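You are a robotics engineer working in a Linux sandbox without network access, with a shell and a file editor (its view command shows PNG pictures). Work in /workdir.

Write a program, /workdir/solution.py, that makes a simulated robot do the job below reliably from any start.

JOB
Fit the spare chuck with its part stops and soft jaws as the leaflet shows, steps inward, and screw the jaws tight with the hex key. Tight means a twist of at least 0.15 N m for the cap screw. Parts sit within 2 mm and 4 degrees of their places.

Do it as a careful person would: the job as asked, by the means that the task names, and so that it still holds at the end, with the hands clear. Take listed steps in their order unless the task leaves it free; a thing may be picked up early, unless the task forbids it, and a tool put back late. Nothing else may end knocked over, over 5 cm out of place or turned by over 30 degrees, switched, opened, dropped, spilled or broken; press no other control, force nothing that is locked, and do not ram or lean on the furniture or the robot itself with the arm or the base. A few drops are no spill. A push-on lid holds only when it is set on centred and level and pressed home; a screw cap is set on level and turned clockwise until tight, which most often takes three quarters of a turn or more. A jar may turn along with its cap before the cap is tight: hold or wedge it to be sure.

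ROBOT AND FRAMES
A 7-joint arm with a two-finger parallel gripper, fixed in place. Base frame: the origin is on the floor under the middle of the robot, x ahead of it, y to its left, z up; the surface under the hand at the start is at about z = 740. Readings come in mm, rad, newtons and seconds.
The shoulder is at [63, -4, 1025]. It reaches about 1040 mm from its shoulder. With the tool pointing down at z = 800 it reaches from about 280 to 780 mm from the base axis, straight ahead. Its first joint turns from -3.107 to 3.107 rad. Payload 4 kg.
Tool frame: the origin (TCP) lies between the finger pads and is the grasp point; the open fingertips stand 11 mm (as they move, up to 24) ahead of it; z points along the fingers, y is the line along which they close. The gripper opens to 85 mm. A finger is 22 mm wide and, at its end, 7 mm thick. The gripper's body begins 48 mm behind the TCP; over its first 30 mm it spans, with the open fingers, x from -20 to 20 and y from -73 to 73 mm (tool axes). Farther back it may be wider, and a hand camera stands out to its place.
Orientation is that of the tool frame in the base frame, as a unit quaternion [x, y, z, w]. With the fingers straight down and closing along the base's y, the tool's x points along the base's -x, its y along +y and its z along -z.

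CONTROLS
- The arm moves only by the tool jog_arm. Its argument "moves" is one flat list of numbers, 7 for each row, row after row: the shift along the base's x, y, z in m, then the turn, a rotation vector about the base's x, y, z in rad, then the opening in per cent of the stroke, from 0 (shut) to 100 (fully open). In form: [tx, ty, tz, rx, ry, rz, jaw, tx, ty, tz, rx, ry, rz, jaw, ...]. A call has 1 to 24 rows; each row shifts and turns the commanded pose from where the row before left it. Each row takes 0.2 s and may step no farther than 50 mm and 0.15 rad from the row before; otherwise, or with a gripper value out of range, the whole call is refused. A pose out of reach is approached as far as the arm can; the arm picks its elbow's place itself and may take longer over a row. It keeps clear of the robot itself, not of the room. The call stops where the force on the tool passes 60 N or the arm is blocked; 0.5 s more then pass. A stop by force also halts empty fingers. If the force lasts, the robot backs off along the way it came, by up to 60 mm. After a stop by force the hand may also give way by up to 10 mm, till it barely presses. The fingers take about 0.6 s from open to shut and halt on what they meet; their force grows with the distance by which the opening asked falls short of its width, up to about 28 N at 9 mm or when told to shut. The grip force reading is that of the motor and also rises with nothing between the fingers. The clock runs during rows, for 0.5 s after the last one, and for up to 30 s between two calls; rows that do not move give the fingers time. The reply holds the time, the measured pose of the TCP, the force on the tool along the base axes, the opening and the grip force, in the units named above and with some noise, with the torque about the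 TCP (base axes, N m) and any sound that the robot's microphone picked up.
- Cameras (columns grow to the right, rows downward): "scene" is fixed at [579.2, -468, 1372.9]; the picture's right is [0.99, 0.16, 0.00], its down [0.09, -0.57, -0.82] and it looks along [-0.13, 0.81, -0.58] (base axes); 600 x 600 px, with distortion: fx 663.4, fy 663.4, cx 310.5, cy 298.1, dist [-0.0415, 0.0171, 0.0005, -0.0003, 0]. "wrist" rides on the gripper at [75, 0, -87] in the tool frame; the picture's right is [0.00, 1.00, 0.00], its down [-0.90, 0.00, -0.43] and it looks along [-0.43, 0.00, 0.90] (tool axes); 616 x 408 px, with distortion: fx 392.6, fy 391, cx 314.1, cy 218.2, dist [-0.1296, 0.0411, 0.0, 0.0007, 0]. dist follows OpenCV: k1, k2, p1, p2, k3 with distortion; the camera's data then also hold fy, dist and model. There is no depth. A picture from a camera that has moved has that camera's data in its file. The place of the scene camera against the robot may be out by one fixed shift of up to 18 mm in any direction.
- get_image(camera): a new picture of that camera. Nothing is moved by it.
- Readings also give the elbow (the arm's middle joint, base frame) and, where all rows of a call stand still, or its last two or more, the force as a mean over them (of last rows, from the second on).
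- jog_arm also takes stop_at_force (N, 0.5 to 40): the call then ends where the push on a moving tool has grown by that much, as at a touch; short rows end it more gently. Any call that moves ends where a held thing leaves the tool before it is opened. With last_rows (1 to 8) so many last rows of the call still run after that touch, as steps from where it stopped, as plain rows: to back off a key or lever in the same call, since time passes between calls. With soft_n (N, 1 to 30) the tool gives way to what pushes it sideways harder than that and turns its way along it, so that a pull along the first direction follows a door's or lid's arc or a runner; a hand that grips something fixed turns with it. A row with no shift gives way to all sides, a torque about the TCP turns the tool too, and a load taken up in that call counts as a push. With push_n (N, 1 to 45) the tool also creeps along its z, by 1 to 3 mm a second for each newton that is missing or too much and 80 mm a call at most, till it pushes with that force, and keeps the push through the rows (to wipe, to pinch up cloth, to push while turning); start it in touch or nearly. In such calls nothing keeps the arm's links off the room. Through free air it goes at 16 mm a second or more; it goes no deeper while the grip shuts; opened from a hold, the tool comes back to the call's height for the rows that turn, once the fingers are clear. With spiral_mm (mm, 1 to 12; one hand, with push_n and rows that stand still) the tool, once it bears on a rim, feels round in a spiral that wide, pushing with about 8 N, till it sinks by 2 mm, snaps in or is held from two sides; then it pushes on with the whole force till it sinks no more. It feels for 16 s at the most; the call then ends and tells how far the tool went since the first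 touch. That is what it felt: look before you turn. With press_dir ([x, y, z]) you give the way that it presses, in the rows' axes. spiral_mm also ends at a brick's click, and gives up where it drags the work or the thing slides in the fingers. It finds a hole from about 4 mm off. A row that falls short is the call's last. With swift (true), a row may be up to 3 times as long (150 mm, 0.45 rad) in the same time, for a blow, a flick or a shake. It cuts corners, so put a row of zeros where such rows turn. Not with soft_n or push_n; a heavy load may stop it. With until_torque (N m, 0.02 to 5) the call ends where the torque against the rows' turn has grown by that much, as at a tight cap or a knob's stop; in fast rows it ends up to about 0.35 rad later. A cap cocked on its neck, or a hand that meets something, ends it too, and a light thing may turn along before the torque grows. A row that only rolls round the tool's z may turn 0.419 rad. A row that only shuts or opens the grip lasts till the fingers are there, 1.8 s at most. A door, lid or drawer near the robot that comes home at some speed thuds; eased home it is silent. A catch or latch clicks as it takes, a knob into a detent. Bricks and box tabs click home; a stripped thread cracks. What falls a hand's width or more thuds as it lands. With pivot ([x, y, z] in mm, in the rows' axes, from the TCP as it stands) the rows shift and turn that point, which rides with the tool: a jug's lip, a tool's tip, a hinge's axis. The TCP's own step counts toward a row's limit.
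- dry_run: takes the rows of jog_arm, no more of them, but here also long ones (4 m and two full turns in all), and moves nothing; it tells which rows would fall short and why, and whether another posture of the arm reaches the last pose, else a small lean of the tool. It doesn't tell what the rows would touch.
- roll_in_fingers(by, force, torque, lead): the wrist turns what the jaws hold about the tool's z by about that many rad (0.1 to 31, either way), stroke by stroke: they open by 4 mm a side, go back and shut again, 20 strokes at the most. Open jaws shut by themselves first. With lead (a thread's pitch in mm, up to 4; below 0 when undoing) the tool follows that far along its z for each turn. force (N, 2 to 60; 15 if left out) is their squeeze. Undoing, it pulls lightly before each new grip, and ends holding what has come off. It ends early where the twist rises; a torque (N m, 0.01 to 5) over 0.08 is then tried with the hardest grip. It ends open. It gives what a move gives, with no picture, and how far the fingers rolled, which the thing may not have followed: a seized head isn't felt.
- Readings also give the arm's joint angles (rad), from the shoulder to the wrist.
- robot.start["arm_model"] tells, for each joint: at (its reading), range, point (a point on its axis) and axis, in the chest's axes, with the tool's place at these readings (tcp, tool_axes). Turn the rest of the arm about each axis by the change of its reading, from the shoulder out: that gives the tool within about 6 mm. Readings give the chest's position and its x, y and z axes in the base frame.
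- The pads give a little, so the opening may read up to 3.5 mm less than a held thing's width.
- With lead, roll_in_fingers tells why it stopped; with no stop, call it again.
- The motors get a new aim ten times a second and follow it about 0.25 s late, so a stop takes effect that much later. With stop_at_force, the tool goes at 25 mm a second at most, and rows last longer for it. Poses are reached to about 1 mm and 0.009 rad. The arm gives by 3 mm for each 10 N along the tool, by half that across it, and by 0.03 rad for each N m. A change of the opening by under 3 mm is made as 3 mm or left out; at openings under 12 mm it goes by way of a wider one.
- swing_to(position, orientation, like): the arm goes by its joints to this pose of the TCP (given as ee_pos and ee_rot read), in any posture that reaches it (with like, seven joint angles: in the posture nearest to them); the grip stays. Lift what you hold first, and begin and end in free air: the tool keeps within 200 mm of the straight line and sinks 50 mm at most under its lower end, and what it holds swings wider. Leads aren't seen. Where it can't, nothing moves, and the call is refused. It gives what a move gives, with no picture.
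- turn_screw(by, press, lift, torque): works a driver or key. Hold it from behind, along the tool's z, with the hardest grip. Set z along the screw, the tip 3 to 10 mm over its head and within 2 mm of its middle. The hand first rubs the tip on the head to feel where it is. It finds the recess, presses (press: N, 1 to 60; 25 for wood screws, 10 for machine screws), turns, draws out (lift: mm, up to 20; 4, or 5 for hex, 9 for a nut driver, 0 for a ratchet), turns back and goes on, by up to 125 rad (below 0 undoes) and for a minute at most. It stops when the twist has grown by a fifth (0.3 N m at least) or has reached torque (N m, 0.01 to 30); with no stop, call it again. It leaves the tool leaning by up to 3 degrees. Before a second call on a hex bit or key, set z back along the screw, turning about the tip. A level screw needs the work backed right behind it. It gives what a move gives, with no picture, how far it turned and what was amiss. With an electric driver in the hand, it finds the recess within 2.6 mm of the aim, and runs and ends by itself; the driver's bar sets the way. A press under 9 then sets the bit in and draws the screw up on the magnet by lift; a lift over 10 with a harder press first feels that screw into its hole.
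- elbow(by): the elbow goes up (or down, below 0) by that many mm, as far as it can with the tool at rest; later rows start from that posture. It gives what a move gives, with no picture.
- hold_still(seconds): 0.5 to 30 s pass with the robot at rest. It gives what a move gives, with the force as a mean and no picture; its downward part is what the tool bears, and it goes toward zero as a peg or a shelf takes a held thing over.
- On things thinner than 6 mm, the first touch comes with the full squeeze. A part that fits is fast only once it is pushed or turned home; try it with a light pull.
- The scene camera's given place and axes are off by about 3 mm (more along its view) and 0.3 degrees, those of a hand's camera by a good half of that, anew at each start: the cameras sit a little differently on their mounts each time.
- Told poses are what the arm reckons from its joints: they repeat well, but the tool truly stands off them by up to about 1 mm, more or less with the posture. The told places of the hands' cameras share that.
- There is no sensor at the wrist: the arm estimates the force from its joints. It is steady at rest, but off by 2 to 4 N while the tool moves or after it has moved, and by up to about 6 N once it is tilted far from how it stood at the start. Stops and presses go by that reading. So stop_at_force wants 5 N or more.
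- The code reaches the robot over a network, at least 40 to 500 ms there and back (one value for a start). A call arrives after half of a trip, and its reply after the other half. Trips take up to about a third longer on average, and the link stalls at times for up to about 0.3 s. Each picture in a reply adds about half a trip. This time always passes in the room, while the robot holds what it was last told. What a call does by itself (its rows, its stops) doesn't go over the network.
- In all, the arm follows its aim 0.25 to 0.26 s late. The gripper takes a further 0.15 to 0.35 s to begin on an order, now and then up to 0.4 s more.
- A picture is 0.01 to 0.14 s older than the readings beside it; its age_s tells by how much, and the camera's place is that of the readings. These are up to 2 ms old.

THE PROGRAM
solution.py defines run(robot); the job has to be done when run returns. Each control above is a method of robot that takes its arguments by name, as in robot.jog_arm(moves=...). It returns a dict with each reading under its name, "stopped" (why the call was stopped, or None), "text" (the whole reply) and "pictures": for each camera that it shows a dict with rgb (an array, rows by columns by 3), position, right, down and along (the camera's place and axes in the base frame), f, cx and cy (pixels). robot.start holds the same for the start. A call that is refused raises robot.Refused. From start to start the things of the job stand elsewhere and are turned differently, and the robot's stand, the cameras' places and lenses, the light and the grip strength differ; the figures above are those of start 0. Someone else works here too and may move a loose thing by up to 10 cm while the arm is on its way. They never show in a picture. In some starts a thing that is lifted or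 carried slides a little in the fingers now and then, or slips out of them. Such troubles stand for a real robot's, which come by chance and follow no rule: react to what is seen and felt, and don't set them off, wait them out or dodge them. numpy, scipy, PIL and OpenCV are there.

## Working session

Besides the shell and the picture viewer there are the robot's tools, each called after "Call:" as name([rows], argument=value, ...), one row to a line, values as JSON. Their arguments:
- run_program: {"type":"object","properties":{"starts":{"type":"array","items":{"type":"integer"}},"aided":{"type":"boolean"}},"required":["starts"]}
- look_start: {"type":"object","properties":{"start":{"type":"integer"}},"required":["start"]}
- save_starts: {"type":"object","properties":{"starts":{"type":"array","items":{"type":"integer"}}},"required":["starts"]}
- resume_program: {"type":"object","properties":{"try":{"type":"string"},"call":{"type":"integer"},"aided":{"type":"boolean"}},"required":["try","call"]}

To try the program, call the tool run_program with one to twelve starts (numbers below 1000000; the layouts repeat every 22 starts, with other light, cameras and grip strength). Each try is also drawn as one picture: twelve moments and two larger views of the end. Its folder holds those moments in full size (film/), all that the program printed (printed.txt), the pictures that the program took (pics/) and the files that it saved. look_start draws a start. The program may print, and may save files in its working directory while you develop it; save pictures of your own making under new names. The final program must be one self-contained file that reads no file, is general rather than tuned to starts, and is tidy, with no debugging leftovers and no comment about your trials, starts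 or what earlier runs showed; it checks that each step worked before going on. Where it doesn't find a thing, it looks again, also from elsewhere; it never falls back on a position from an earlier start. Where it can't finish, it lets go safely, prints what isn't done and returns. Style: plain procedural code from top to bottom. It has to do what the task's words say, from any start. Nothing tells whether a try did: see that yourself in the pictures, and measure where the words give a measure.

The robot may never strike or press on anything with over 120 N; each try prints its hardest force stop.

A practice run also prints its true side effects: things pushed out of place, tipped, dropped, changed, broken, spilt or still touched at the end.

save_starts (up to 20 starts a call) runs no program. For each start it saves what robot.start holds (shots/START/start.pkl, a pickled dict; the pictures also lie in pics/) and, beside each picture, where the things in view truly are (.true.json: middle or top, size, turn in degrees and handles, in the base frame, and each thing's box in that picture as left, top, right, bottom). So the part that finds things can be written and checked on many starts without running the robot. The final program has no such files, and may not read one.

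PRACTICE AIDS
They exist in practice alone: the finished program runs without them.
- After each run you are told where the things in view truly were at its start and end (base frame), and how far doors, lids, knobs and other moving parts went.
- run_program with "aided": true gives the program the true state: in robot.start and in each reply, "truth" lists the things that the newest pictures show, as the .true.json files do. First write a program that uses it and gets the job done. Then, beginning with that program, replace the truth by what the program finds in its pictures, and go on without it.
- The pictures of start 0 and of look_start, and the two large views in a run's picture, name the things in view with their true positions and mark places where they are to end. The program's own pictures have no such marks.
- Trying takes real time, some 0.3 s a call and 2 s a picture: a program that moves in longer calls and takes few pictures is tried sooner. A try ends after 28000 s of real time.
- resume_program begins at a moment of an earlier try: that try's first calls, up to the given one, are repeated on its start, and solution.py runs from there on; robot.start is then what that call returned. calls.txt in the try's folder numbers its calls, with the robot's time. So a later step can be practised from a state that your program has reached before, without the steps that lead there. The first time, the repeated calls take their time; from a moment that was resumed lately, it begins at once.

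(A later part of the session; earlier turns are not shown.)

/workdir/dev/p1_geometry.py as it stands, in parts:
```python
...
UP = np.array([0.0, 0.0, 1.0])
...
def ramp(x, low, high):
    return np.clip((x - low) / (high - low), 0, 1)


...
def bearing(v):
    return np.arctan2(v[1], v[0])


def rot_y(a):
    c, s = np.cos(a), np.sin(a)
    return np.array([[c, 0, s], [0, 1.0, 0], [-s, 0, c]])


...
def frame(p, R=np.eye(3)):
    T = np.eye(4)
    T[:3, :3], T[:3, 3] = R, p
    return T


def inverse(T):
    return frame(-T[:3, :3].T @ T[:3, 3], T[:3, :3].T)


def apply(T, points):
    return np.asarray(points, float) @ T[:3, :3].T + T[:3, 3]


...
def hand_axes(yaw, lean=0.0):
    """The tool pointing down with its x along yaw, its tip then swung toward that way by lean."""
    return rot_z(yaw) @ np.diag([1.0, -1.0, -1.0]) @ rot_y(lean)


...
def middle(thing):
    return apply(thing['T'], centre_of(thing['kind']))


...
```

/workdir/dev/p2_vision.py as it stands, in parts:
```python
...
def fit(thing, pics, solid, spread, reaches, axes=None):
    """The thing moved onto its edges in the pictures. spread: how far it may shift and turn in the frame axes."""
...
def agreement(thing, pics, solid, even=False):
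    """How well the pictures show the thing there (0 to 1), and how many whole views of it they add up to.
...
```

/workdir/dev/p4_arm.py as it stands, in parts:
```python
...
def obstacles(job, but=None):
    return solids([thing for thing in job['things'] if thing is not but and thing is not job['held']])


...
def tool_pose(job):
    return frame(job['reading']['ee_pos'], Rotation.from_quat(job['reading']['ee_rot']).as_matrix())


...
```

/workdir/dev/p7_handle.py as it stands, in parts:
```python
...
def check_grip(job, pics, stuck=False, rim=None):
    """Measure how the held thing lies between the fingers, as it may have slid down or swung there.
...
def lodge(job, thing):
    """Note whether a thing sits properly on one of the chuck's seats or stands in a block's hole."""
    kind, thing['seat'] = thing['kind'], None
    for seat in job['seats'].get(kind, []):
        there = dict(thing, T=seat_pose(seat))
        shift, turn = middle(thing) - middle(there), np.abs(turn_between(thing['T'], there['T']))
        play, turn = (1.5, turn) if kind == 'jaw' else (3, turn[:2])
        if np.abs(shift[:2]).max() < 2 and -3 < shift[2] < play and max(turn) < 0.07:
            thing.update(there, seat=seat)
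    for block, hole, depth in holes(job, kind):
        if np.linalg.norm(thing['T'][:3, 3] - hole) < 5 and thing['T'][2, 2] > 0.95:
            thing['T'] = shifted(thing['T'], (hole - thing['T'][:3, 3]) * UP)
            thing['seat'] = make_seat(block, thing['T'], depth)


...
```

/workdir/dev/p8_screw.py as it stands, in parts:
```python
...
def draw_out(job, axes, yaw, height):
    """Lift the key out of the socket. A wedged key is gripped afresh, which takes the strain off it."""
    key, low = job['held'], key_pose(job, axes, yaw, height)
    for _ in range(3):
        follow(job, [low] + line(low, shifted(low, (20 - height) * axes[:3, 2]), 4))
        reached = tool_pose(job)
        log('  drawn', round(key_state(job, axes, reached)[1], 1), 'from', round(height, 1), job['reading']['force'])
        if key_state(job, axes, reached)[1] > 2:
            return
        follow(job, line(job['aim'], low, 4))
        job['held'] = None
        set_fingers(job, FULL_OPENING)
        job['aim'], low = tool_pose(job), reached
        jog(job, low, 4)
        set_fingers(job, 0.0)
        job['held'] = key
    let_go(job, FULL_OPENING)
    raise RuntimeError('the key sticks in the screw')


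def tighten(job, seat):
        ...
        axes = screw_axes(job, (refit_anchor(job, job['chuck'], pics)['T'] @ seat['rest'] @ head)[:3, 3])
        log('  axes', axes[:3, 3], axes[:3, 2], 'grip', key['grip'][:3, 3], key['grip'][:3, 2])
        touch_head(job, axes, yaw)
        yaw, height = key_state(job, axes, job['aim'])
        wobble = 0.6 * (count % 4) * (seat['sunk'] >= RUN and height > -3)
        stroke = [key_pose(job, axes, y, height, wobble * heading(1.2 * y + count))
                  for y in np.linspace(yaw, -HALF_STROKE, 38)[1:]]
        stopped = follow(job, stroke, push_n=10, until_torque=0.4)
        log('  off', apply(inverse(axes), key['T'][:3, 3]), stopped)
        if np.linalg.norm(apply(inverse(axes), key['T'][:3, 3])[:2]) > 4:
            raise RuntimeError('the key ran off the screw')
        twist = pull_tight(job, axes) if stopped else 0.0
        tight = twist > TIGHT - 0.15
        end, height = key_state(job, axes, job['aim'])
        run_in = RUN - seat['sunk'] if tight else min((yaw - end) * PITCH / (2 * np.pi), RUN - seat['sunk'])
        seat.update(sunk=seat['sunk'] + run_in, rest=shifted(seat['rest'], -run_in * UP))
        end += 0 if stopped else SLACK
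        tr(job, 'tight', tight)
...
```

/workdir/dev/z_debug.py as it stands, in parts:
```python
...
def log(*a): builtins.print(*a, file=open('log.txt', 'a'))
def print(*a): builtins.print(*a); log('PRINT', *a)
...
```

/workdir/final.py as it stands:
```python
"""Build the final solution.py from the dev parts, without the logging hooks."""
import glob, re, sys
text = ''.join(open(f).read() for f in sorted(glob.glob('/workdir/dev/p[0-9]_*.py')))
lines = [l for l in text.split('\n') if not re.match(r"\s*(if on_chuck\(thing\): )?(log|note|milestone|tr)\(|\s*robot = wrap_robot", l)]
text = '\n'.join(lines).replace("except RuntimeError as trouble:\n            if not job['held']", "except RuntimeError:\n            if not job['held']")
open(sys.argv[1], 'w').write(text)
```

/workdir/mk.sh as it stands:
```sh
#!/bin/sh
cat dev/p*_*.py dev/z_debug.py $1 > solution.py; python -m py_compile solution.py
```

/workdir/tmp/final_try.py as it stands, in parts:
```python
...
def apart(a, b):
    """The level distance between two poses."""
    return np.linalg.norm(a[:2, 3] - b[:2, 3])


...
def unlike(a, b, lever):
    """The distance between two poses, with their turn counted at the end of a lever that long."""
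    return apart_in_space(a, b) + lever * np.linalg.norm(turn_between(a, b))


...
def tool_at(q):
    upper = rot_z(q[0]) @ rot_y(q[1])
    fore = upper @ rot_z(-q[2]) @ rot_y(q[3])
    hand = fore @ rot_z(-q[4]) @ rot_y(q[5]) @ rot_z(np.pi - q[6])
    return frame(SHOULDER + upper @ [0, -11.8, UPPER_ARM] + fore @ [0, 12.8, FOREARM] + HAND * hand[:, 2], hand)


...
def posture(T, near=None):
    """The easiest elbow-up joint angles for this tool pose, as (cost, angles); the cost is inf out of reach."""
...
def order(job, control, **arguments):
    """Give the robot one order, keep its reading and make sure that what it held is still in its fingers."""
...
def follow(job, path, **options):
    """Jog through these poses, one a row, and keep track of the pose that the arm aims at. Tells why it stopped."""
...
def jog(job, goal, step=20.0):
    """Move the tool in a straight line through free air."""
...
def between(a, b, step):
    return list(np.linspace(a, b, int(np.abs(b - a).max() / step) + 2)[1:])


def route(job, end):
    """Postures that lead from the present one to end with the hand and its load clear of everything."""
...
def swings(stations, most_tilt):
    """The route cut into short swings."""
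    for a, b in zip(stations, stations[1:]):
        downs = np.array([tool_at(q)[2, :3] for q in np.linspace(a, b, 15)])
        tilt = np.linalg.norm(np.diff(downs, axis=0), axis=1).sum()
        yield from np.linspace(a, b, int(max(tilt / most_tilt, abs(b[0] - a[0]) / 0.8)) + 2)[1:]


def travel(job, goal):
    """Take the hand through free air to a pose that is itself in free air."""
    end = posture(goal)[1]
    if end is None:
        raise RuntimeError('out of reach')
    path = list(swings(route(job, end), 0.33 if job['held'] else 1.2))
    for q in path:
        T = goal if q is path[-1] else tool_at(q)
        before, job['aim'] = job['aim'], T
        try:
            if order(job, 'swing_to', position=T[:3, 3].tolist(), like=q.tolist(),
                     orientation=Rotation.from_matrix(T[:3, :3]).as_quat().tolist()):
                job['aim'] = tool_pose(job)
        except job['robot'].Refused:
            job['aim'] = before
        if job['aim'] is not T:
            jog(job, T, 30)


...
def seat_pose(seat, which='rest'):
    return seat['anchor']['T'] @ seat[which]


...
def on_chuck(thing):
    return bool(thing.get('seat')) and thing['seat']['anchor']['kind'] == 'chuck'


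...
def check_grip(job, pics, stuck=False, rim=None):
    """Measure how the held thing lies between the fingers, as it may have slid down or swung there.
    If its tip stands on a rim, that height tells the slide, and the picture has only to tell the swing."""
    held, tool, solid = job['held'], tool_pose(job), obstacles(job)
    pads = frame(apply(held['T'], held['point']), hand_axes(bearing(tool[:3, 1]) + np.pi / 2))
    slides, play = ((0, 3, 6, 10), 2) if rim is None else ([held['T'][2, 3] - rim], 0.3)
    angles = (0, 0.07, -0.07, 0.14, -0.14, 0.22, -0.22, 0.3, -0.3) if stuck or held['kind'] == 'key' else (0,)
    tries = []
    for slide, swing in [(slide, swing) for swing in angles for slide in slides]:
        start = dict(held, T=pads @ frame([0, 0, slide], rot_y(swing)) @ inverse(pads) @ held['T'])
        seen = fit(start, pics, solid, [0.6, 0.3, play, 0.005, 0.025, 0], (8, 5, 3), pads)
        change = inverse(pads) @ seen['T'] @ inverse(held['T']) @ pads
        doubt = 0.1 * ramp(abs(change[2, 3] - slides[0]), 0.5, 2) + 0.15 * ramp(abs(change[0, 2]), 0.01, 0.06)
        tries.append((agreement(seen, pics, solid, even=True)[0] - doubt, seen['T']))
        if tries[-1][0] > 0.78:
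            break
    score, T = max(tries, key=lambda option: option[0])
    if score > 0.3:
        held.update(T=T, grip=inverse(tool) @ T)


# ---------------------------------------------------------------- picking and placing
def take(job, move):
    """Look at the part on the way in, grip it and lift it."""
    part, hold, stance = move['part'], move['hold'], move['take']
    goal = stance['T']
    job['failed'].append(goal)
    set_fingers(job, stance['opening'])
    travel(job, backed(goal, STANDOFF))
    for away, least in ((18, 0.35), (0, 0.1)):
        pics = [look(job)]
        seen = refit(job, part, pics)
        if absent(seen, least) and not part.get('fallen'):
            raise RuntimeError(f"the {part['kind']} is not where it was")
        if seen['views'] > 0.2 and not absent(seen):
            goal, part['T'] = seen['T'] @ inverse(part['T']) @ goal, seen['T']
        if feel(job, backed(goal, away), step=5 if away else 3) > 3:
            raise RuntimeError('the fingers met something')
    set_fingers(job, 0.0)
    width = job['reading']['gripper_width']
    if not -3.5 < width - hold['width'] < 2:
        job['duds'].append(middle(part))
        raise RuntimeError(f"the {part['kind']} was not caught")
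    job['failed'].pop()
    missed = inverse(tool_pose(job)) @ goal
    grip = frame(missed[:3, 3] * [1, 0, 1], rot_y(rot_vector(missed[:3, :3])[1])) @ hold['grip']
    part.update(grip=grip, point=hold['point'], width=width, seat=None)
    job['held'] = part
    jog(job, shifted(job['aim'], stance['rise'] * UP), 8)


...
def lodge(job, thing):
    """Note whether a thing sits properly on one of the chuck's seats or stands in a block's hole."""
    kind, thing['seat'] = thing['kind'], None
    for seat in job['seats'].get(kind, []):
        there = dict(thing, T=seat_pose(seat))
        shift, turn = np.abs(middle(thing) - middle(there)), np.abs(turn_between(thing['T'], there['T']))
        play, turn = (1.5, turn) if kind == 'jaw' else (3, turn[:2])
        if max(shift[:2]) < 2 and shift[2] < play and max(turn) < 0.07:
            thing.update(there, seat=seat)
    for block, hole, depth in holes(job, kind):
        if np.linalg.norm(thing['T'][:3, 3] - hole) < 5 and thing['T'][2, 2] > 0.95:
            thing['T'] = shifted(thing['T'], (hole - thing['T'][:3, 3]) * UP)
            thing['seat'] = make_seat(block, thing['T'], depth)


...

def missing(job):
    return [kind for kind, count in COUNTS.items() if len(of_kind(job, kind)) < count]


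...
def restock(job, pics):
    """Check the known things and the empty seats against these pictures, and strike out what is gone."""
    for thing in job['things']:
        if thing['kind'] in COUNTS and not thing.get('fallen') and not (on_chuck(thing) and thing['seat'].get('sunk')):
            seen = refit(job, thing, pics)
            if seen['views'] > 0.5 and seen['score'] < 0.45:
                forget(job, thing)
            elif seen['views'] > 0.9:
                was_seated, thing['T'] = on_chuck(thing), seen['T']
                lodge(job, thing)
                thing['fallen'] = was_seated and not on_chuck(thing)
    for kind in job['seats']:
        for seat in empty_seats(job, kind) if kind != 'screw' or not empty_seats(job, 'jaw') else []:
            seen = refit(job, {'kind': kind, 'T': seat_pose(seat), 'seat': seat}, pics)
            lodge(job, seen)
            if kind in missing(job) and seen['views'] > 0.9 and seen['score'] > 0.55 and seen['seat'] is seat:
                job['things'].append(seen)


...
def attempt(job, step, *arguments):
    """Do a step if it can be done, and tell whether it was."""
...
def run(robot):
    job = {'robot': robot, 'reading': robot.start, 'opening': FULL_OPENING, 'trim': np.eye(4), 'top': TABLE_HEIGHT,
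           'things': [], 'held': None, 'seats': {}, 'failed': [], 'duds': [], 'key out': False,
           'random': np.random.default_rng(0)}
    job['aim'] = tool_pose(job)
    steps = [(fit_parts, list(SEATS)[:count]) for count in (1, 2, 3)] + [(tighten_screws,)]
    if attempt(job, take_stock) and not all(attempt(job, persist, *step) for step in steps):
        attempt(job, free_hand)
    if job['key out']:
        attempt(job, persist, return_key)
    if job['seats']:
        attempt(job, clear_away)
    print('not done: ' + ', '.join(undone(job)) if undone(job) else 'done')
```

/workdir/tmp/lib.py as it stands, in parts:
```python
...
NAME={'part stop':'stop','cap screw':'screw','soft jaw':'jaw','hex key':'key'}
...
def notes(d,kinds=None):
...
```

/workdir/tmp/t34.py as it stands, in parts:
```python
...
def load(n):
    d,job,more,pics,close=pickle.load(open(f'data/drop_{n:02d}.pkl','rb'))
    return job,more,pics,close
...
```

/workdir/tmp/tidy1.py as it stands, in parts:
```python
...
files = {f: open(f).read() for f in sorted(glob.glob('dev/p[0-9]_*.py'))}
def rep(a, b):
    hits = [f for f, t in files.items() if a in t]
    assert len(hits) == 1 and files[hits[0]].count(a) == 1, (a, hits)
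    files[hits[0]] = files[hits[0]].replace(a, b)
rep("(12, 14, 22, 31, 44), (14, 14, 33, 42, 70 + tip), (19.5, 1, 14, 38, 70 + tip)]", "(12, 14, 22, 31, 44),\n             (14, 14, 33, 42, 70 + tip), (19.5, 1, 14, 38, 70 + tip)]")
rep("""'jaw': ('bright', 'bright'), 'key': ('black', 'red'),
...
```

```bash
cd /workdir && for f in runs/025_start15 runs/027_start1 runs/031_start67; do grep -B2 -A4 REFUSED $f/log.txt | cut -c1-230; echo; done | head -60; ls runs | wc -l; du -sh runs; df -h . | tail -1
```

```text
MOVE key   r704 cost 0.1 w69.5 hc0 | take c0.1 lean 3 open 83.5 span 673 | put c0.1 lean 3 open 83.5 span 673 -> screw block
MILESTONE 501
#502 swing_to {'position': [501.33, 516.55, 884.78]} like [ 0.86  1.    0.    0.77 -0.    1.32  0.18] REFUSED it found no way there; nothing moved
#503 t902.0 jog_arm {'moves': '24 rows'} -> [465.6, 540.0, 900.7] w70.0 F[-0.2, 0.0, 0.0] T[0.0, -0.11, -0.05] q[0.83, 0.99, -0.28, 0.76, 0.24, 1.35, 0.52] 
#504 t903.7 jog_arm {'moves': '6 rows'} -> [500.9, 515.4, 884.9] w70.0 F[-0.4, -0.2, -0.6] T[-0.18, -0.28, 0.05] q[0.8, 1.0, -0.18, 0.78, 0.16, 1.32, 0.12] 
#506 picture 86
  grip 1 [-0.36 -0.14  0.39] 0.1 tip [-0.2  -0.12 -0.38] [0.89 0.86] 0.91

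#434 t744.2 jog_arm {'moves': '4 rows'} -> [790.0, -126.8, 860.7] w69.6 F[0.0, 0.3, 0.7] T[-0.06, -0.13, -0.16] q[-0.13, 1.36, 1.86, 0.03, -1.84, 1.73, -0.36] 
MILESTONE 434
#435 swing_to {'position': [765.54, -121.79, 900.37]} like [-0.17  1.14  0.    0.41  0.01  1.53 -0.36] REFUSED it found no way there; nothing moved
#436 t745.6 jog_arm {'moves': '3 rows'} -> [765.4, -121.2, 900.0] w69.6 F[0.0, 0.4, 0.6] T[-0.01, -0.03, -0.08] q[0.04, 1.35, 1.89, 0.44, -1.76, 1.84, -0.12] 
#437 t754.1 swing_to {'position': [724.29, 112.26, 982.07]} -> [724.7, 112.3, 981.7] w69.6 F[-1.0, -2.0, -1.6] T[0.15, -0.03, 0.04] q[0.16, 1.01, -0.0, 0.43, 0.0, 1.68, 2.6] 
#438 t755.3 swing_to {'position': [749.28, 114.41, 942.07]} -> [748.9, 114.6, 942.0] w69.6 F[-1.0, 0.5, -0.4] T[-0.21, -0.07, 0.07] q[0.16, 1.13, -0.0, 0.28, 0.0, 1.7, 2.6] 
#440 picture 81
--
#973 t1626.0 jog_arm {'moves': '14 rows', 'stop_at_force': 25} -> [726.3, 28.4, 1004.1] w69.9 F[0.2, 0.6, -0.4] T[-0.19, 0.1, -0.17] q[0.03, 1.17, -0.62, 0.02, 0.59, 1.98, 2.68] 
PUT DOWN key   r667 cost 0.0 w69.6 hc0 | take c0.0 lean 2 open 83.6 span 577 | put c0.0 lean 2 open 83.6 span 577 -> table
#974 swing_to {'position': [550.5, 269.09, 883.07]} like [ 0.48  0.74  0.    1.3  -0.04  1.11  2.26] REFUSED it found no way there; nothing moved
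#975 t1629.5 jog_arm {'moves': '12 rows'} -> [549.7, 269.7, 882.6] w69.9 F[-0.7, -0.7, 0.0] T[-0.05, -0.09, 0.16] q[0.15, 0.85, -0.67, 1.28, 0.48, 1.19, 1.9] 
#977 picture 128
  grip 36 [0.21 0.05 0.56] 0.6 tip [-0.96  0.47 -0.54] [0.45 0.86] 0.75
    key mid [549.84 269.73 831.68] yaw 66.3 tilt 1.5 score 0.81 TRUE [550.0, 269.0, 833.0] yaw -114.0 tilt 2 z [785.0, 881.0]
--
MILESTONE 1170
#1171 t2183.4 swing_to {'position': [788.6, -127.44, 906.85]} -> [788.7, -127.6, 906.7] w69.6 F[-0.6, 1.1, -0.6] T[-0.06, 0.0, -0.1] q[-0.19, 1.19, 0.0, 0.28, -0.03, 1.56, 0.18] 
#1172 swing_to {'position': [726.81, 30.4, 981.89]} like [ 0.04  1.01  0.    0.43 -0.    1.71  2.6 ] REFUSED it found no way there; nothing moved
#1173 t2188.8 jog_arm {'moves': '24 rows'} -> [733.4, 12.1, 974.4] w69.6 F[0.1, 0.1, -1.2] T[0.0, -0.02, 0.22] q[-0.03, 1.05, -0.24, 0.39, 0.2, 1.72, 2.29] 
#1174 t2190.2 jog_arm {'moves': '4 rows'} -> [726.4, 29.1, 982.7] w69.6 F[-0.3, -0.4, -1.7] T[0.06, -0.11, 0.08] q[-0.01, 1.03, -0.27, 0.41, 0.23, 1.72, 2.54] 
#1175 t2191.6 swing_to {'position': [726.9, 28.4, 941.89]} -> [726.9, 28.2, 942.3] w69.6 F[1.4, 0.0, -1.0] T[0.03, 0.3, 0.15] q[0.03, 0.99, -0.03, 0.59, 0.02, 1.56, 2.6] 
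#1177 picture 181

#466 t1015.2 jog_arm {'moves': '1 rows'} -> [978.6, -18.0, 837.3] w16.1 F[-1.2, 0.6, 0.2] T[0.24, 0.04, 0.09] q[0.1, 1.3, -0.1, 0.76, -1.71, -0.53, -1.62] 
#467 t1017.7 jog_arm {'moves': '9 rows'} -> [978.0, -18.2, 900.2] w16.1 F[-0.8, -0.5, -0.4] T[0.42, 0.07, 0.2] q[0.08, 1.21, -0.18, 0.76, -1.78, -0.59, -1.47] 
#468 swing_to {'position': [1009.63, -74.13, 931.85]} like [-0.24  1.23 -0.09  0.73 -1.44  0.41 -1.32] REFUSED it found no way there; nothing moved
#469 t1020.8 jog_arm {'moves': '9 rows'} -> [1009.2, -74.3, 931.1] w16.1 F[-2.6, 1.6, -0.1] T[0.28, -0.05, -0.28] q[-0.4, 1.31, -0.67, 0.72, -0.57, 0.21, -1.69] 
#470 t1025.2 swing_to {'position': [785.02, -140.67, 883.17]} -> [784.9, -140.7, 883.4] w16.1 F[-0.4, 0.6, -0.1] T[0.22, 0.08, 0.03] q[-0.58, 1.26, -0.03, 0.7, -1.07, 1.39, -1.16] 
#472 picture 101
  grip 1 [-0.02 -0.4  -0.27] -0.1 tip [ 0.61 -0.2   0.29] [0.4  0.65] 0.98

137
13G	runs
/dev/vda        252G   20G   62G  24% /
```

```bash
cd /workdir && cat tmp/lib.py; ls tmp/*.py | tr '\n' ' '; ls runs | tr '\n' ' '
```

```text
import pickle, glob, time, sys, os
for _f in sorted(glob.glob('/workdir/dev/p[0-9]_*.py')): exec(compile(open(_f).read(),_f,'exec'))
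np.set_printoptions(suppress=True,linewidth=200,precision=2)
def loadpic(f,trim=np.eye(4),opening=None):
    r=pickle.load(open(f,'rb')); shot=r['pictures']['wrist']
    p=develop(shot,trim,opening if opening is not None else r['arm']['gripper_width']); p['rgb']=shot['rgb']; p['truth']=r.get('truth'); return p
def draw(pic,things,sc=2,col=(0,255,0),marks=None,im=None):
    if im is None: im=cv2.resize(pic['rgb'][:,:,::-1],None,fx=sc,fy=sc,interpolation=cv2.INTER_CUBIC)
    for t in things:
        for part in SHAPES[t['kind']]:
            uv=(project(pic,apply(t['T'],corners(part)))+0.5)*sc-0.5
            cv2.polylines(im,[cv2.convexHull(np.round(uv*16).astype(np.int32))],True,col,1,cv2.LINE_AA,4)
    for m in marks or []:
        for uv in m['uv']: cv2.circle(im,tuple(np.round(((uv+0.5)*sc-0.5)*16).astype(int)),20,(0,255,255),-1,cv2.LINE_AA,4)
    return im
def crop(pic,im,p,sc,r):
    uv=(project(pic,np.array(p,float))+0.5)*sc
    return cv2.getRectSubPix(im,(int(2*r*sc),int(2*r*sc)),(float(uv[0]),float(uv[1])))
def grid(ims,cols,f='tmp/a.png'):
    ims=list(ims)
    while len(ims)%cols: ims.append(np.zeros_like(ims[0]))
    cv2.imwrite(f,np.vstack([np.hstack(ims[i:i+cols]) for i in range(0,len(ims),cols)]))
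def records(d):
    out=[]
    with open(d+'/record.pkl','rb') as f:
        while True:
            try: out.append(pickle.load(f))
            except EOFError: break
    return out
NAME={'part stop':'stop','cap screw':'screw','soft jaw':'jaw','hex key':'key'}
def sdir(s): return glob.glob(f'/workdir/runs/01[56]_start{s}')[0]
def notes(d,kinds=None):
    "yields (what, pics, job, more)"
    shots=[]
    with open(d+'/record.pkl','rb') as f:
        while True:
            try: n,k,r=pickle.load(f)
            except EOFError: break
            if n=='get_image': shots.append((r['pictures']['wrist'],r.get('truth'),w))
            elif not isinstance(r,str): w=r['gripper_width']
    with open(d+'/notes.pkl','rb') as f:
        while True:
            try: what,first,count,job,more=pickle.load(f)
            except EOFError: break
            if kinds and what not in kinds: continue
            pics=[]
            for shot,truth,w in shots[first:first+count]:
                p=develop(shot,job['trim'],w); p['rgb']=shot['rgb']; p['truth']=truth; pics.append(p)
            yield what,pics,job,more
def log(*a): pass
def note(*a,**k): pass
def tell(t): return ''
def label(im,s): cv2.putText(im,s,(4,18),0,0.55,(0,255,255),1,cv2.LINE_AA); return im
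def bright(p): p['rgb']=(255*(p['rgb']/255)**0.6).astype(np.uint8); return p
def survey_pics(d):
    "the survey's pictures with the calibrated trim, and the job after it"
    js=sorted(glob.glob(d+'/job_*.pkl'),key=lambda f:int(f.split('_')[-1][:-4])); job=pickle.load(open(js[0],'rb'))
    pics=[]
    with open(d+'/record.pkl','rb') as f:
        while True:
            n,k,r=pickle.load(f)
            if n=='get_image':
                p=develop(r['pictures']['wrist'],job['trim'],w); p['rgb']=r['pictures']['wrist']['rgb']; p['truth']=r.get('truth'); pics.append(p)
            elif not isinstance(r,str):
                w=r['gripper_width']
                if n=='jog_arm' and len(pics)>=14: break
            if len(pics)==17: break
    return job,pics
tmp/audit.py tmp/ba.py tmp/cal103.py tmp/col.py tmp/final.py tmp/final_try.py tmp/final_v1.py tmp/lib.py tmp/mont.py tmp/p46.py tmp/patch2.py tmp/patch3.py tmp/r_drag.py tmp/r_key.py tmp/r_probe.py tmp/r_stuck.py tmp/replay.py tmp/show.py tmp/sl.py tmp/t1.py tmp/t10.py tmp/t11.py tmp/t12.py tmp/t13.py tmp/t14.py tmp/t15.py tmp/t16.py tmp/t17.py tmp/t18.py tmp/t19.py tmp/t2.py tmp/t20.py tmp/t21.py tmp/t22.py tmp/t23.py tmp/t3.py tmp/t30.py tmp/t31.py tmp/t32.py tmp/t33.py tmp/t34.py tmp/t35.py tmp/t36.py tmp/t37.py tmp/t38.py tmp/t39.py tmp/t4.py tmp/t40.py tmp/t41.py tmp/t42.py tmp/t5.py tmp/t50.py tmp/t51.py tmp/t52.py tmp/t53.py tmp/t54.py tmp/t55.py tmp/t56.py tmp/t57.py tmp/t58.py tmp/t59.py tmp/t6.py tmp/t60.py tmp/t61.py tmp/t62.py tmp/t63.py tmp/t64.py tmp/t65.py tmp/t66.py tmp/t67.py tmp/t68.py tmp/t7.py tmp/t70.py tmp/t71.py tmp/t72.py tmp/t8.py tmp/t9.py tmp/tidy1.py tmp/tumble.py tmp/unused.py tmp/x1.py tmp/x2.py tmp/x3.py tmp/x_head.py tmp/xdrop.py tmp/xh.py 002_start1 004_start0 005_start0 006_start0 007_start13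 007_start2 008_start0 008_start1 008_start10 008_start11 008_start15 008_start17 008_start18 008_start3 008_start5 008_start8 009_start22 010_start22 011_start22 012_start22 013_start22 014_start1 014_start8 015_start0 015_start1 015_start10 015_start2 015_start3 015_start4 015_start5 015_start6 015_start7 015_start8 015_start9 016_start11 016_start12 016_start13 016_start14 016_start15 016_start16 016_start17 016_start18 016_start19 016_start20 016_start21 017_start0 017_start13 017_start5 018_start5 019_start5 020_start5 021_start5 022_start5 023_start5 024_start5 025_start0 025_start1 025_start13 025_start15 025_start2 025_start3 025_start4 025_start6 026_start27 026_start29 026_start30 026_start31 026_start32 026_start33 026_start34 026_start36 026_start38 026_start39 027_start0 027_start1 027_start13 027_start39 027_start4 027_start7 027_start8 027_start9 028_start46 028_start47 028_start49 028_start50 028_start54 028_start55 028_start56 028_start58 028_start59 028_start60 029_start54 030_start54 031_start61 031_start62 031_start63 031_start64 031_start65 031_start66 031_start67 031_start70 031_start73 031_start74 032_start67 033_start100 033_start101 033_start102 033_start103 033_start104 033_start105 033_start106 033_start107 033_start108 033_start109 034_start103 035_start103 036_start103 037_start103 038_start103 039_start103 040_start103 041_start103 042_start103 043_start103 044_start103 045_start110 045_start111 045_start112 045_start113 045_start114 045_start115 045_start116 045_start117 045_start118 045_start119 045_start120 045_start121 
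```

```bash
cd /workdir && cat > tmp/t80.py <<'EOF'
exec(open('tmp/lib.py').read())
def check_new(job, pics, stuck=False, rim=None):
    held, tool, solid = job['held'], tool_pose(job), obstacles(job)
    pads = frame(apply(held['T'], held['point']), hand_axes(bearing(tool[:3, 1]) + np.pi / 2))
    down = pads[:3, :3].T @ tool[:3, :3] @ held['down']
    since = np.arctan2(down[0], down[2])
    ways = [rot_y(a)[:, 2] for a in np.linspace(0, since, int(abs(since) / 0.5) + 1)]
    slides, play = ([0 * UP] + [far * way for far in (3, 6, 10) for way in ways], 2) if rim is None else ([(held['T'][2, 3] - rim) * UP], 0.3)
    angles = (0, 0.07, -0.07, 0.14, -0.14, 0.22, -0.22, 0.3, -0.3) if stuck or held['kind'] == 'key' else (0,)
    tries = []
    for swing, slide in product(angles, slides):
        start = dict(held, T=pads @ frame(slide, rot_y(swing)) @ inverse(pads) @ held['T'])
        seen = fit(start, pics, solid, [0.6 + 0.9 * (abs(slide[0]) > 0.5), 0.3, play, 0.005, 0.025, 0], (8, 5, 3), pads)
        change = inverse(pads) @ seen['T'] @ inverse(held['T']) @ pads
        doubt = 0.1 * ramp(abs(change[2, 3] - slides[0][2]), 0.5, 2) + 0.15 * ramp(abs(change[0, 2]), 0.01, 0.06) + 0.1 * ramp(abs(change[0, 3]), 1.5, 3)
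        tries.append((agreement(seen, pics, solid, even=True)[0] - doubt, seen['T']))
        if tries[-1][0] > 0.78:
            break
    score, T = max(tries, key=lambda option: option[0])
    if score > 0.3:
        held.update(T=T, grip=inverse(tool) @ T)
    return score, since
import copy
rows=[]
for d in sys.argv[1:]:
    down=None; last=None
    for what,pics,job,more in notes(d,('take','grip')):
        if what=='take': down=-tool_pose(job)[2,:3]; continue
        held=job['held']; tool=tool_pose(job)
        if down is None: continue
        ang=np.arccos(np.clip(down@-tool[2,:3],-1,1)); held['down']=down; down=-tool[2,:3]
        if ang<0.5 or not pics[0]['truth']: continue
        tr=[u for u in pics[0]['truth'] if NAME.get(u['name'])==held['kind'] and np.linalg.norm(middle(held)-u['centre'])<25]
        if not tr: continue
        u=min(tr,key=lambda u:np.linalg.norm(middle(held)-u['centre']))
        T0,g0=held['T'].copy(),held['grip'].copy(); e0=middle(held)-u['centre']
        check_grip(job,pics,False,more.get('rim')); e1=middle(held)-u['centre']
        held.update(T=T0,grip=g0); sc,since=check_new(job,pics,False,more.get('rim')); e2=middle(held)-u['centre']
        n=lambda e:np.linalg.norm(e[:2])
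        rows.append((n(e0),n(e1),n(e2)))
        if max(n(e1),n(e2))>1.8 or np.linalg.norm(e1-e2)>0.5: print(d[5:],held['kind'],held['width'],round(np.degrees(since)),'pre',e0,'old',e1,'new',e2,round(sc,2),'tilt',u['tilt'],flush=True)
rows=np.array(rows); print(len(rows),rows.mean(0),(rows>2).sum(0))
EOF
(OMP_NUM_THREADS=1 python tmp/t80.py runs/045_* runs/031_* > tmp/o1.txt 2>&1 &) ; OMP_NUM_THREADS=1 python tmp/t80.py runs/028_* runs/027_* runs/026_* > tmp/o2.txt 2>&1; sleep 20; cat tmp/o1.txt tmp/o2.txt
```

```text
045_start111 key 69.8 92 pre [-5.12 -0.65  0.78] old [-5.12 -0.65  0.78] new [-0.37 -0.33 -0.66] 0.78 tilt 3
045_start112 jaw 26.0 -91 pre [-0.65  0.4   0.37] old [-0.73  0.36  0.54] new [ 0.47 -0.76 -0.11] 0.5 tilt 1
045_start114 screw 12.3 85 pre [-1.   -0.07  0.18] old [-0.45 -0.55 -1.44] new [ 3.21 -4.18 -5.96] 0.74 tilt 0
045_start118 key 70.0 126 pre [ 1.25 -6.53  2.77] old [ 1.52 -5.47  3.26] new [ 1.66  1.34 -0.72] 0.78 tilt 3
045_start119 stop 16.0 -90 pre [-0.29  0.23 -0.18] old [-0.42  0.78 -0.57] new [-0.63  1.56 -0.69] 0.79 tilt 0
031_start61 screw 12.8 -84 pre [ 0.85 -0.56  0.26] old [ 0.51 -0.81 -0.05] new [ 0.25  0.26 -0.5 ] 0.71 tilt 1
031_start62 screw 13.3 -85 pre [-0.33  0.6   0.1 ] old [ 0.07  0.89 -0.1 ] new [ 1.82 -2.22 -0.45] 0.7 tilt 2
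031_start66 screw 12.9 -85 pre [ 0.09 -0.03  0.1 ] old [-0.06 -0.04 -0.42] new [-0.35  1.13 -0.87] 0.58 tilt 1
031_start67 screw 12.7 -85 pre [-0.3   0.49  0.64] old [-0.21  0.13 -1.15] new [ 0.97 -0.98 -1.83] 0.69 tilt 1
031_start70 screw 12.9 85 pre [-0.95  0.38  1.68] old [-0.52  0.02 -0.96] new [ 0.64 -1.2  -2.31] 0.69 tilt 1
031_start70 screw 12.9 -85 pre [-0.19 -0.27  1.78] old [-0.24 -0.07  1.2 ] new [-0.63  1.3   0.62] 0.73 tilt 1
79 [0.75 0.8  0.84] [2 2 3]
028_start50 screw 12.9 -85 pre [0.68 0.67 0.07] old [ 0.27  0.64 -1.26] new [ 2.84 -8.76 -2.  ] 0.6 tilt 1
028_start56 screw 13.1 85 pre [1.1  0.01 1.12] old [ 1.1  -0.08 -9.43] new [ 1.91 -2.53 -3.07] 0.55 tilt 6
028_start56 screw 12.9 -84 pre [-0.    2.3  -0.45] old [ 0.08  2.62 -1.15] new [ 0.08  2.29 -1.  ] 0.43 tilt 0
028_start58 screw 12.9 85 pre [-0.48  0.42  1.07] old [ 0.1   0.07 -1.37] new [ 0.48 -1.64 -2.93] 0.55 tilt 1
027_start1 screw 12.8 -85 pre [-0.36  1.06 -0.89] old [-0.83  0.92 -1.35] new [-0.48  0.33 -1.05] 0.61 tilt 1
027_start1 key 69.9 92 pre [-5.95  0.32 -0.34] old [2.9  0.41 4.27] new [-0.34  0.37 -0.94] 0.85 tilt 3
027_start39 stop 15.6 -90 pre [-0.66  1.16  1.53] old [-0.11  0.96 -0.12] new [0.63 0.5  0.16] 0.74 tilt 3
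027_start4 screw 12.3 85 pre [-0.08  0.18  1.92] old [ 0.03 -0.2  -0.77] new [ 1.46 -1.48 -1.88] 0.64 tilt 1
58 [0.85 0.83 1.01] [2 2 4]
```

```bash
cd /workdir && cat > tmp/p47.py <<'EOF'
exec(open('tmp/tidy1.py').read().split('rep("(12, 14')[0])
rep('''    """Measure how the held thing lies between the fingers, as it may have slid down or swung there.
    If its tip stands on a rim, that height tells the slide, and the picture has only to tell the swing."""
    held, tool, solid = job['held'], tool_pose(job), obstacles(job)
    pads = frame(apply(held['T'], held['point']), hand_axes(bearing(tool[:3, 1]) + np.pi / 2))
    slides, play = ((0, 3, 6, 10), 2) if rim is None else ([held['T'][2, 3] - rim], 0.3)
    angles = (0, 0.07, -0.07, 0.14, -0.14, 0.22, -0.22, 0.3, -0.3) if stuck or held['kind'] == 'key' else (0,)
    tries = []
    for slide, swing in [(slide, swing) for swing in angles for slide in slides]:
        start = dict(held, T=pads @ frame([0, 0, slide], rot_y(swing)) @ inverse(pads) @ held['T'])
        seen = fit(start, pics, solid, [0.6, 0.3, play, 0.005, 0.025, 0], (8, 5, 3), pads)
        change = inverse(pads) @ seen['T'] @ inverse(held['T']) @ pads
        doubt = 0.1 * ramp(abs(change[2, 3] - slides[0]), 0.5, 2) + 0.15 * ramp(abs(change[0, 2]), 0.01, 0.06)
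        tries.append(''', '''    """Measure how the held thing lies between the fingers, as it may have slid down or swung there.
    The key is also sought along the ways that were down while the hand turned. If the thing's tip stands
    on a rim, that height tells the slide, and the picture has only to tell the swing."""
    held, tool, solid = job['held'], tool_pose(job), obstacles(job)
    pads = frame(apply(held['T'], held['point']), hand_axes(bearing(tool[:3, 1]) + np.pi / 2))
    down = pads[:3, :3].T @ tool[:3, :3] @ held['down']
    turned = np.arctan2(down[0], down[2]) if held['kind'] == 'key' else 0
    ways = [rot_y(a) @ UP for a in np.linspace(0, turned, int(abs(turned) / 0.5) + 1)]
    slides, play = [0 * UP] + [far * way for far in (3, 6, 10) for way in ways], 2
    if rim is not None:
        slides, play = [(held['T'][2, 3] - rim) * UP], 0.3
    angles = (0, 0.07, -0.07, 0.14, -0.14, 0.22, -0.22, 0.3, -0.3) if stuck or held['kind'] == 'key' else (0,)
    tries = []
    for angle, slide in product(angles, slides):
        start = dict(held, T=pads @ frame(slide, rot_y(angle)) @ inverse(pads) @ held['T'])
        seen = fit(start, pics, solid, [1.5 if slide[0] else 0.6, 0.3, play, 0.005, 0.025, 0], (8, 5, 3), pads)
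        change = inverse(pads) @ seen['T'] @ inverse(held['T']) @ pads
        doubt = 0.1 * max(ramp(abs(change[2, 3] - slides[0][2]), 0.5, 2), ramp(abs(change[0, 3]), 1.5, 3))
        doubt += 0.15 * ramp(abs(change[0, 2]), 0.01, 0.06)
        tries.append(''')
rep("part.update(grip=grip, point=hold['point'], width=width, seat=None)", "part.update(grip=grip, point=hold['point'], width=width, down=-goal[2, :3], seat=None)")
rep("-3 < shift[2] < play", "shift[2] < play")
rep('''def missing(job):''', '''def fastened(job, thing):
    """Whether a thing is a screw that the key has turned in, or the jaw under such a screw."""
    screwed = [seat_pose(seat) for seat in job['seats']['screw'] if seat['sunk']]
    return on_chuck(thing) and any(apart(T, thing['T']) < 3 for T in screwed)


def missing(job):''')
rep("and not (on_chuck(thing) and thing['seat'].get('sunk')):", "and not fastened(job, thing):")
rep('''        log('  off', apply(inverse(axes), key['T'][:3, 3]), stopped)
        if np.linalg.norm(apply(inverse(axes), key['T'][:3, 3])[:2]) > 4:''', '''        tip = apply(inverse(axes), key['T'][:3, 3])
        log('  off', tip, stopped)
        if np.linalg.norm(tip[:2]) > 4 and (stopped or tip[2] < -3):''')
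rep('''def travel(job, goal):
    """Take the hand through free air to a pose that is itself in free air."""
    end = posture(goal)[1]
    if end is None:
        raise RuntimeError('out of reach')
    path = list(swings(route(job, end), 0.33 if job['held'] else 1.2))
    for q in path:
        T = goal if q is path[-1] else tool_at(q)
        before, job['aim'] = job['aim'], T
        try:
            if order(job, 'swing_to', position=T[:3, 3].tolist(), like=q.tolist(),
                     orientation=Rotation.from_matrix(T[:3, :3]).as_quat().tolist()):
                job['aim'] = tool_pose(job)
        except job['robot'].Refused:
            job['aim'] = before
        if job['aim'] is not T:
            jog(job, T, 30)
''', '''def swing(job, q, T):
    """Go by the joints to the pose T in the posture q. Where the arm refuses that, it is jogged along the same way."""
    before, job['aim'] = job['aim'], T
    try:
        if not order(job, 'swing_to', position=T[:3, 3].tolist(), like=q.tolist(),
                     orientation=Rotation.from_matrix(T[:3, :3]).as_quat().tolist()):
            return
    except job['robot'].Refused:
        job['aim'] = before
        follow(job, [tool_at(angles) for angles in between(np.array(job['reading']['joint angles']), q, 0.025)])
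    job['aim'] = tool_pose(job)
    jog(job, T, 30)


def travel(job, goal):
    """Take the hand through free air to a pose that is itself in free air."""
    end = posture(goal)[1]
    if end is None:
        raise RuntimeError('out of reach')
    for _ in range(2):
        path = list(swings(route(job, end), 0.33 if job['held'] else 1.2))
        for q in path:
            swing(job, q, goal if q is path[-1] else tool_at(q))
        if unlike(tool_pose(job), goal, 100) < 12 and np.abs(job['reading']['joint angles'] - end).max() < 1:
            return
    if unlike(tool_pose(job), goal, 100) > 12:
        raise RuntimeError('the hand does not get there')
''')
for f, s in files.items(): open(f, 'w').write(s)
EOF
python tmp/p47.py; ./mk.sh; python final.py tmp/final_try.py; awk 'length>120' tmp/final_try.py; python tmp/unused.py tmp/final_try.py
cat > tmp/t81.py <<'EOF'
import re,glob,numpy as np
big=[];n=0
for f in glob.glob('runs/0[34]*/log.txt')+glob.glob('runs/02[678]*/log.txt'):
    import pickle,os
    d=os.path.dirname(f)
    if not os.path.exists(d+'/record.pkl'): continue
    with open(d+'/record.pkl','rb') as fh:
        while True:
            try: name,k,r=pickle.load(fh)
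            except EOFError: break
            if name=='swing_to' and not isinstance(r,str):
                n+=1; dq=np.abs(np.array(r['joint angles'])-k['like']).max(); dp=np.linalg.norm(np.array(r['ee_pos'])-k['position'])
                if dq>0.5 or dp>5: big.append((d,round(dq,2),round(dp,1),np.round(k['like'],2).tolist(),np.round(r['joint angles'],2).tolist()))
print(n,len(big))
for b in big[:30]: print(b)
EOF
python tmp/t81.py
```

```text
unused top ['run']
8783 35
('runs/031_start74', np.float64(0.16), np.float64(82.7), [0.93, 0.57, -0.0, 1.71, 0.26, 0.68, -0.85], [1.02, 0.66, 0.0, 1.55, 0.2, 0.72, -0.69])
('runs/031_start74', np.float64(0.14), np.float64(25.3), [1.21, 0.94, 0.0, 0.86, 0.47, 1.73, -1.91], [1.29, 0.95, -0.0, 0.87, 0.61, 1.71, -2.01])
('runs/031_start74', np.float64(3.11), np.float64(213.4), [0.68, 0.54, -0.0, 1.53, 0.0, 1.07, -1.99], [1.03, 0.73, -0.05, 1.38, 0.04, 1.03, 1.12])
('runs/031_start74', np.float64(1.12), np.float64(273.2), [0.92, 0.74, 0.0, 1.22, 0.28, 1.24, -1.8], [1.22, 0.97, 0.04, 0.88, 0.14, 1.08, -0.69])
('runs/031_start74', np.float64(1.15), np.float64(112.4), [0.77, 0.67, 0.0, 1.1, -0.0, 1.38, 2.6], [0.61, 0.8, 0.01, 0.93, 0.0, 1.41, 1.45])
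('runs/031_start74', np.float64(1.16), np.float64(85.4), [0.45, 1.01, 0.0, 0.58, 0.03, 1.63, -2.85], [0.49, 0.74, -0.16, 1.04, 0.2, 1.38, -1.69])
('runs/045_start112', np.float64(0.15), np.float64(6.7), [-0.64, 0.99, 0.03, 0.95, -0.15, 1.04, -0.98], [-0.63, 1.01, 0.04, 0.9, -0.14, 1.08, -1.13])
('runs/045_start112', np.float64(0.14), np.float64(73.8), [-0.85, 0.85, 0.0, 0.94, -0.0, 1.35, 0.07], [-0.73, 0.86, 0.02, 1.02, -0.01, 1.26, -0.07])
('runs/045_start112', np.float64(0.05), np.float64(12.4), [-1.29, 0.79, -0.0, 1.01, -0.12, 1.49, 1.07], [-1.28, 0.79, 0.0, 1.0, -0.07, 1.47, 1.12])
('runs/031_start62', np.float64(0.07), np.float64(21.8), [-0.06, 0.96, 0.0, 0.79, -0.03, 1.31, 0.39], [-0.06, 0.97, -0.02, 0.83, -0.02, 1.24, 0.38])
('runs/031_start62', np.float64(0.47), np.float64(68.3), [-0.24, 0.98, -0.0, 0.63, 0.0, 1.54, -2.35], [-0.14, 0.92, -0.02, 0.71, 0.02, 1.52, -1.88])
('runs/031_start67', np.float64(0.84), np.float64(189.5), [0.09, 0.88, 0.0, 0.9, -0.0, 1.36, 2.27], [0.13, 0.52, -0.04, 1.74, 0.02, 0.88, 1.77])
('runs/031_start67', np.float64(2.16), np.float64(199.2), [0.16, 1.13, 0.0, 0.3, -0.0, 1.69, 2.6], [-0.07, 1.31, 0.42, 0.09, -0.39, 1.7, 0.44])
('runs/031_start67', np.float64(0.03), np.float64(13.2), [0.42, 0.91, 0.0, 0.93, -0.14, 1.52, -0.54], [0.39, 0.91, -0.02, 0.92, -0.11, 1.53, -0.53])
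('runs/045_start118', np.float64(0.72), np.float64(188.1), [0.75, 0.86, 0.0, 1.11, -0.12, 1.4, -0.46], [0.96, 1.01, -0.05, 0.88, -0.2, 1.34, -1.18])
('runs/045_start118', np.float64(2.61), np.float64(128.9), [0.77, 0.68, 0.0, 1.1, -0.0, 1.36, 2.6], [0.58, 0.84, 0.01, 0.88, -0.01, 1.44, -0.01])
('runs/045_start118', np.float64(1.09), np.float64(193.7), [1.23, 0.83, -0.0, 1.41, 0.33, 0.85, -1.44], [0.89, 0.66, 0.07, 1.6, 0.14, 0.67, -0.35])
('runs/035_start103', np.float64(0.59), np.float64(0.5), [-0.6, 0.01, 0.0, 1.97, -0.0, 0.56, 0.0], [-0.02, -0.01, 0.59, 1.99, -0.01, 0.56, 0.02])
('runs/035_start103', np.float64(0.87), np.float64(1.3), [-1.2, 0.01, -0.0, 1.97, -0.0, 0.56, 0.0], [-0.33, -0.03, 0.87, 1.99, 0.02, 0.56, -0.01])
('runs/035_start103', np.float64(0.61), np.float64(0.3), [-0.9, 0.01, -0.0, 1.97, 0.0, 0.56, 0.0], [-0.3, -0.01, 0.61, 1.98, 0.0, 0.56, 0.0])
('runs/045_start110', np.float64(1.61), np.float64(101.5), [0.57, 0.79, -0.0, 1.08, 0.0, 1.27, -0.31], [0.65, 0.64, -0.01, 1.5, 0.0, 1.01, 1.3])
('runs/045_start119', np.float64(1.09), np.float64(210.2), [0.57, 0.47, 0.0, 1.89, 0.37, 0.69, -1.37], [0.75, 0.69, 0.01, 1.57, 0.08, 0.62, -0.28])
('runs/045_start119', np.float64(0.2), np.float64(22.8), [0.86, 0.66, 0.0, 2.01, -1.16, -0.26, 0.39], [1.01, 0.65, 0.02, 2.06, -1.2, -0.46, 0.53])
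('runs/045_start119', np.float64(0.13), np.float64(12.2), [0.33, 0.75, -0.0, 1.43, 0.38, 1.5, -1.02], [0.29, 0.74, 0.02, 1.44, 0.33, 1.46, -0.9])
('runs/045_start119', np.float64(0.17), np.float64(69.2), [-0.35, 0.5, -0.49, 1.77, 0.47, 0.92, 2.53], [-0.32, 0.62, -0.45, 1.83, 0.6, 0.75, 2.41])
('runs/027_start0', np.float64(1.88), np.float64(171.6), [0.59, 0.67, 0.0, 1.3, -0.0, 1.18, -0.85], [0.84, 0.86, -0.01, 1.04, -0.0, 1.23, 1.03])
('runs/027_start0', np.float64(0.04), np.float64(15.0), [0.86, 1.08, -0.0, 1.11, 1.13, 1.66, 0.84], [0.84, 1.06, -0.0, 1.12, 1.1, 1.64, 0.82])
('runs/028_start56', np.float64(0.05), np.float64(7.3), [-0.2, 0.78, 0.22, 1.46, 0.21, 1.28, -2.04], [-0.16, 0.78, 0.22, 1.49, 0.26, 1.27, -2.09])
('runs/027_start13', np.float64(0.1), np.float64(29.7), [0.1, 0.6, 0.0, 1.54, -0.67, 0.83, 1.36], [0.16, 0.61, 0.02, 1.52, -0.58, 0.89, 1.31])
('runs/027_start13', np.float64(0.12), np.float64(21.6), [0.45, 0.62, 0.0, 1.67, -0.23, 0.43, -0.15], [0.42, 0.61, -0.01, 1.64, -0.16, 0.55, -0.18])
```

```bash
cd /workdir && cat > tmp/p48.py <<'EOF'
exec(open('tmp/tidy1.py').read().split('rep("(12, 14')[0])
rep('''    for _ in range(2):
        path = list(swings(route(job, end), 0.33 if job['held'] else 1.2))
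        for q in path:
            swing(job, q, goal if q is path[-1] else tool_at(q))
        if unlike(tool_pose(job), goal, 100) < 12 and np.abs(job['reading']['joint angles'] - end).max() < 1:
            return
    if unlike(tool_pose(job), goal, 100) > 12:
        raise RuntimeError('the hand does not get there')
''', '''    for _ in range(3):
        path = list(swings(route(job, end), 0.33 if job['held'] else 1.2))
        for q in path:
            swing(job, q, goal if q is path[-1] else tool_at(q))
        if unlike(tool_pose(job), goal, 100) < 12 and abs(job['reading']['joint angles'][6] - end[6]) < 0.7:
            return
    raise RuntimeError('the hand does not get there')
''')
rep('''    if attempt(job, take_stock) and not all(attempt(job, persist, *step) for step in steps):''',
'''    ready = any(attempt(job, take_stock) for _ in range(2))
    if ready and not all(attempt(job, persist, *step) for step in steps):''')
for f, s in files.items(): open(f, 'w').write(s)
EOF
python tmp/p48.py; ./mk.sh; python final.py tmp/final_try.py; awk 'length>120' tmp/final_try.py; python tmp/unused.py tmp/final_try.py; cat tmp/audit.py
```

```text
unused top ['run']
import glob,re,sys,ast
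for f in sorted(glob.glob(f'runs/{sys.argv[1]}_*/log.txt')):
    L=open(f).read().split('\n')
    tight=[ast.literal_eval(l.split('tight',1)[1].strip()) for l in L if l.startswith('   TRUE tight')]
    end=[ast.literal_eval(l.split('end',1)[1].strip()) for l in L if l.startswith('   TRUE end')]
    d=[]
    for c,y in (end[0] if end else []):
        t=[u[0][1] for u in tight if u and abs(u[0][0][0]-c[0])+abs(u[0][0][1]-c[1])<5]
        d.append((c[2],(y-t[-1]+180)%360-180 if t else None))
    drawn=[float(l.split()[1]) for l in L if l.startswith('  drawn')]
    print(f[5:17],d,'drawn min',sorted(drawn)[:2],'n',len(drawn),[l.split()[5] for l in L if l.startswith('PRINT a screw')], [l[6:60] for l in L if l.startswith('PRINT in')])
```

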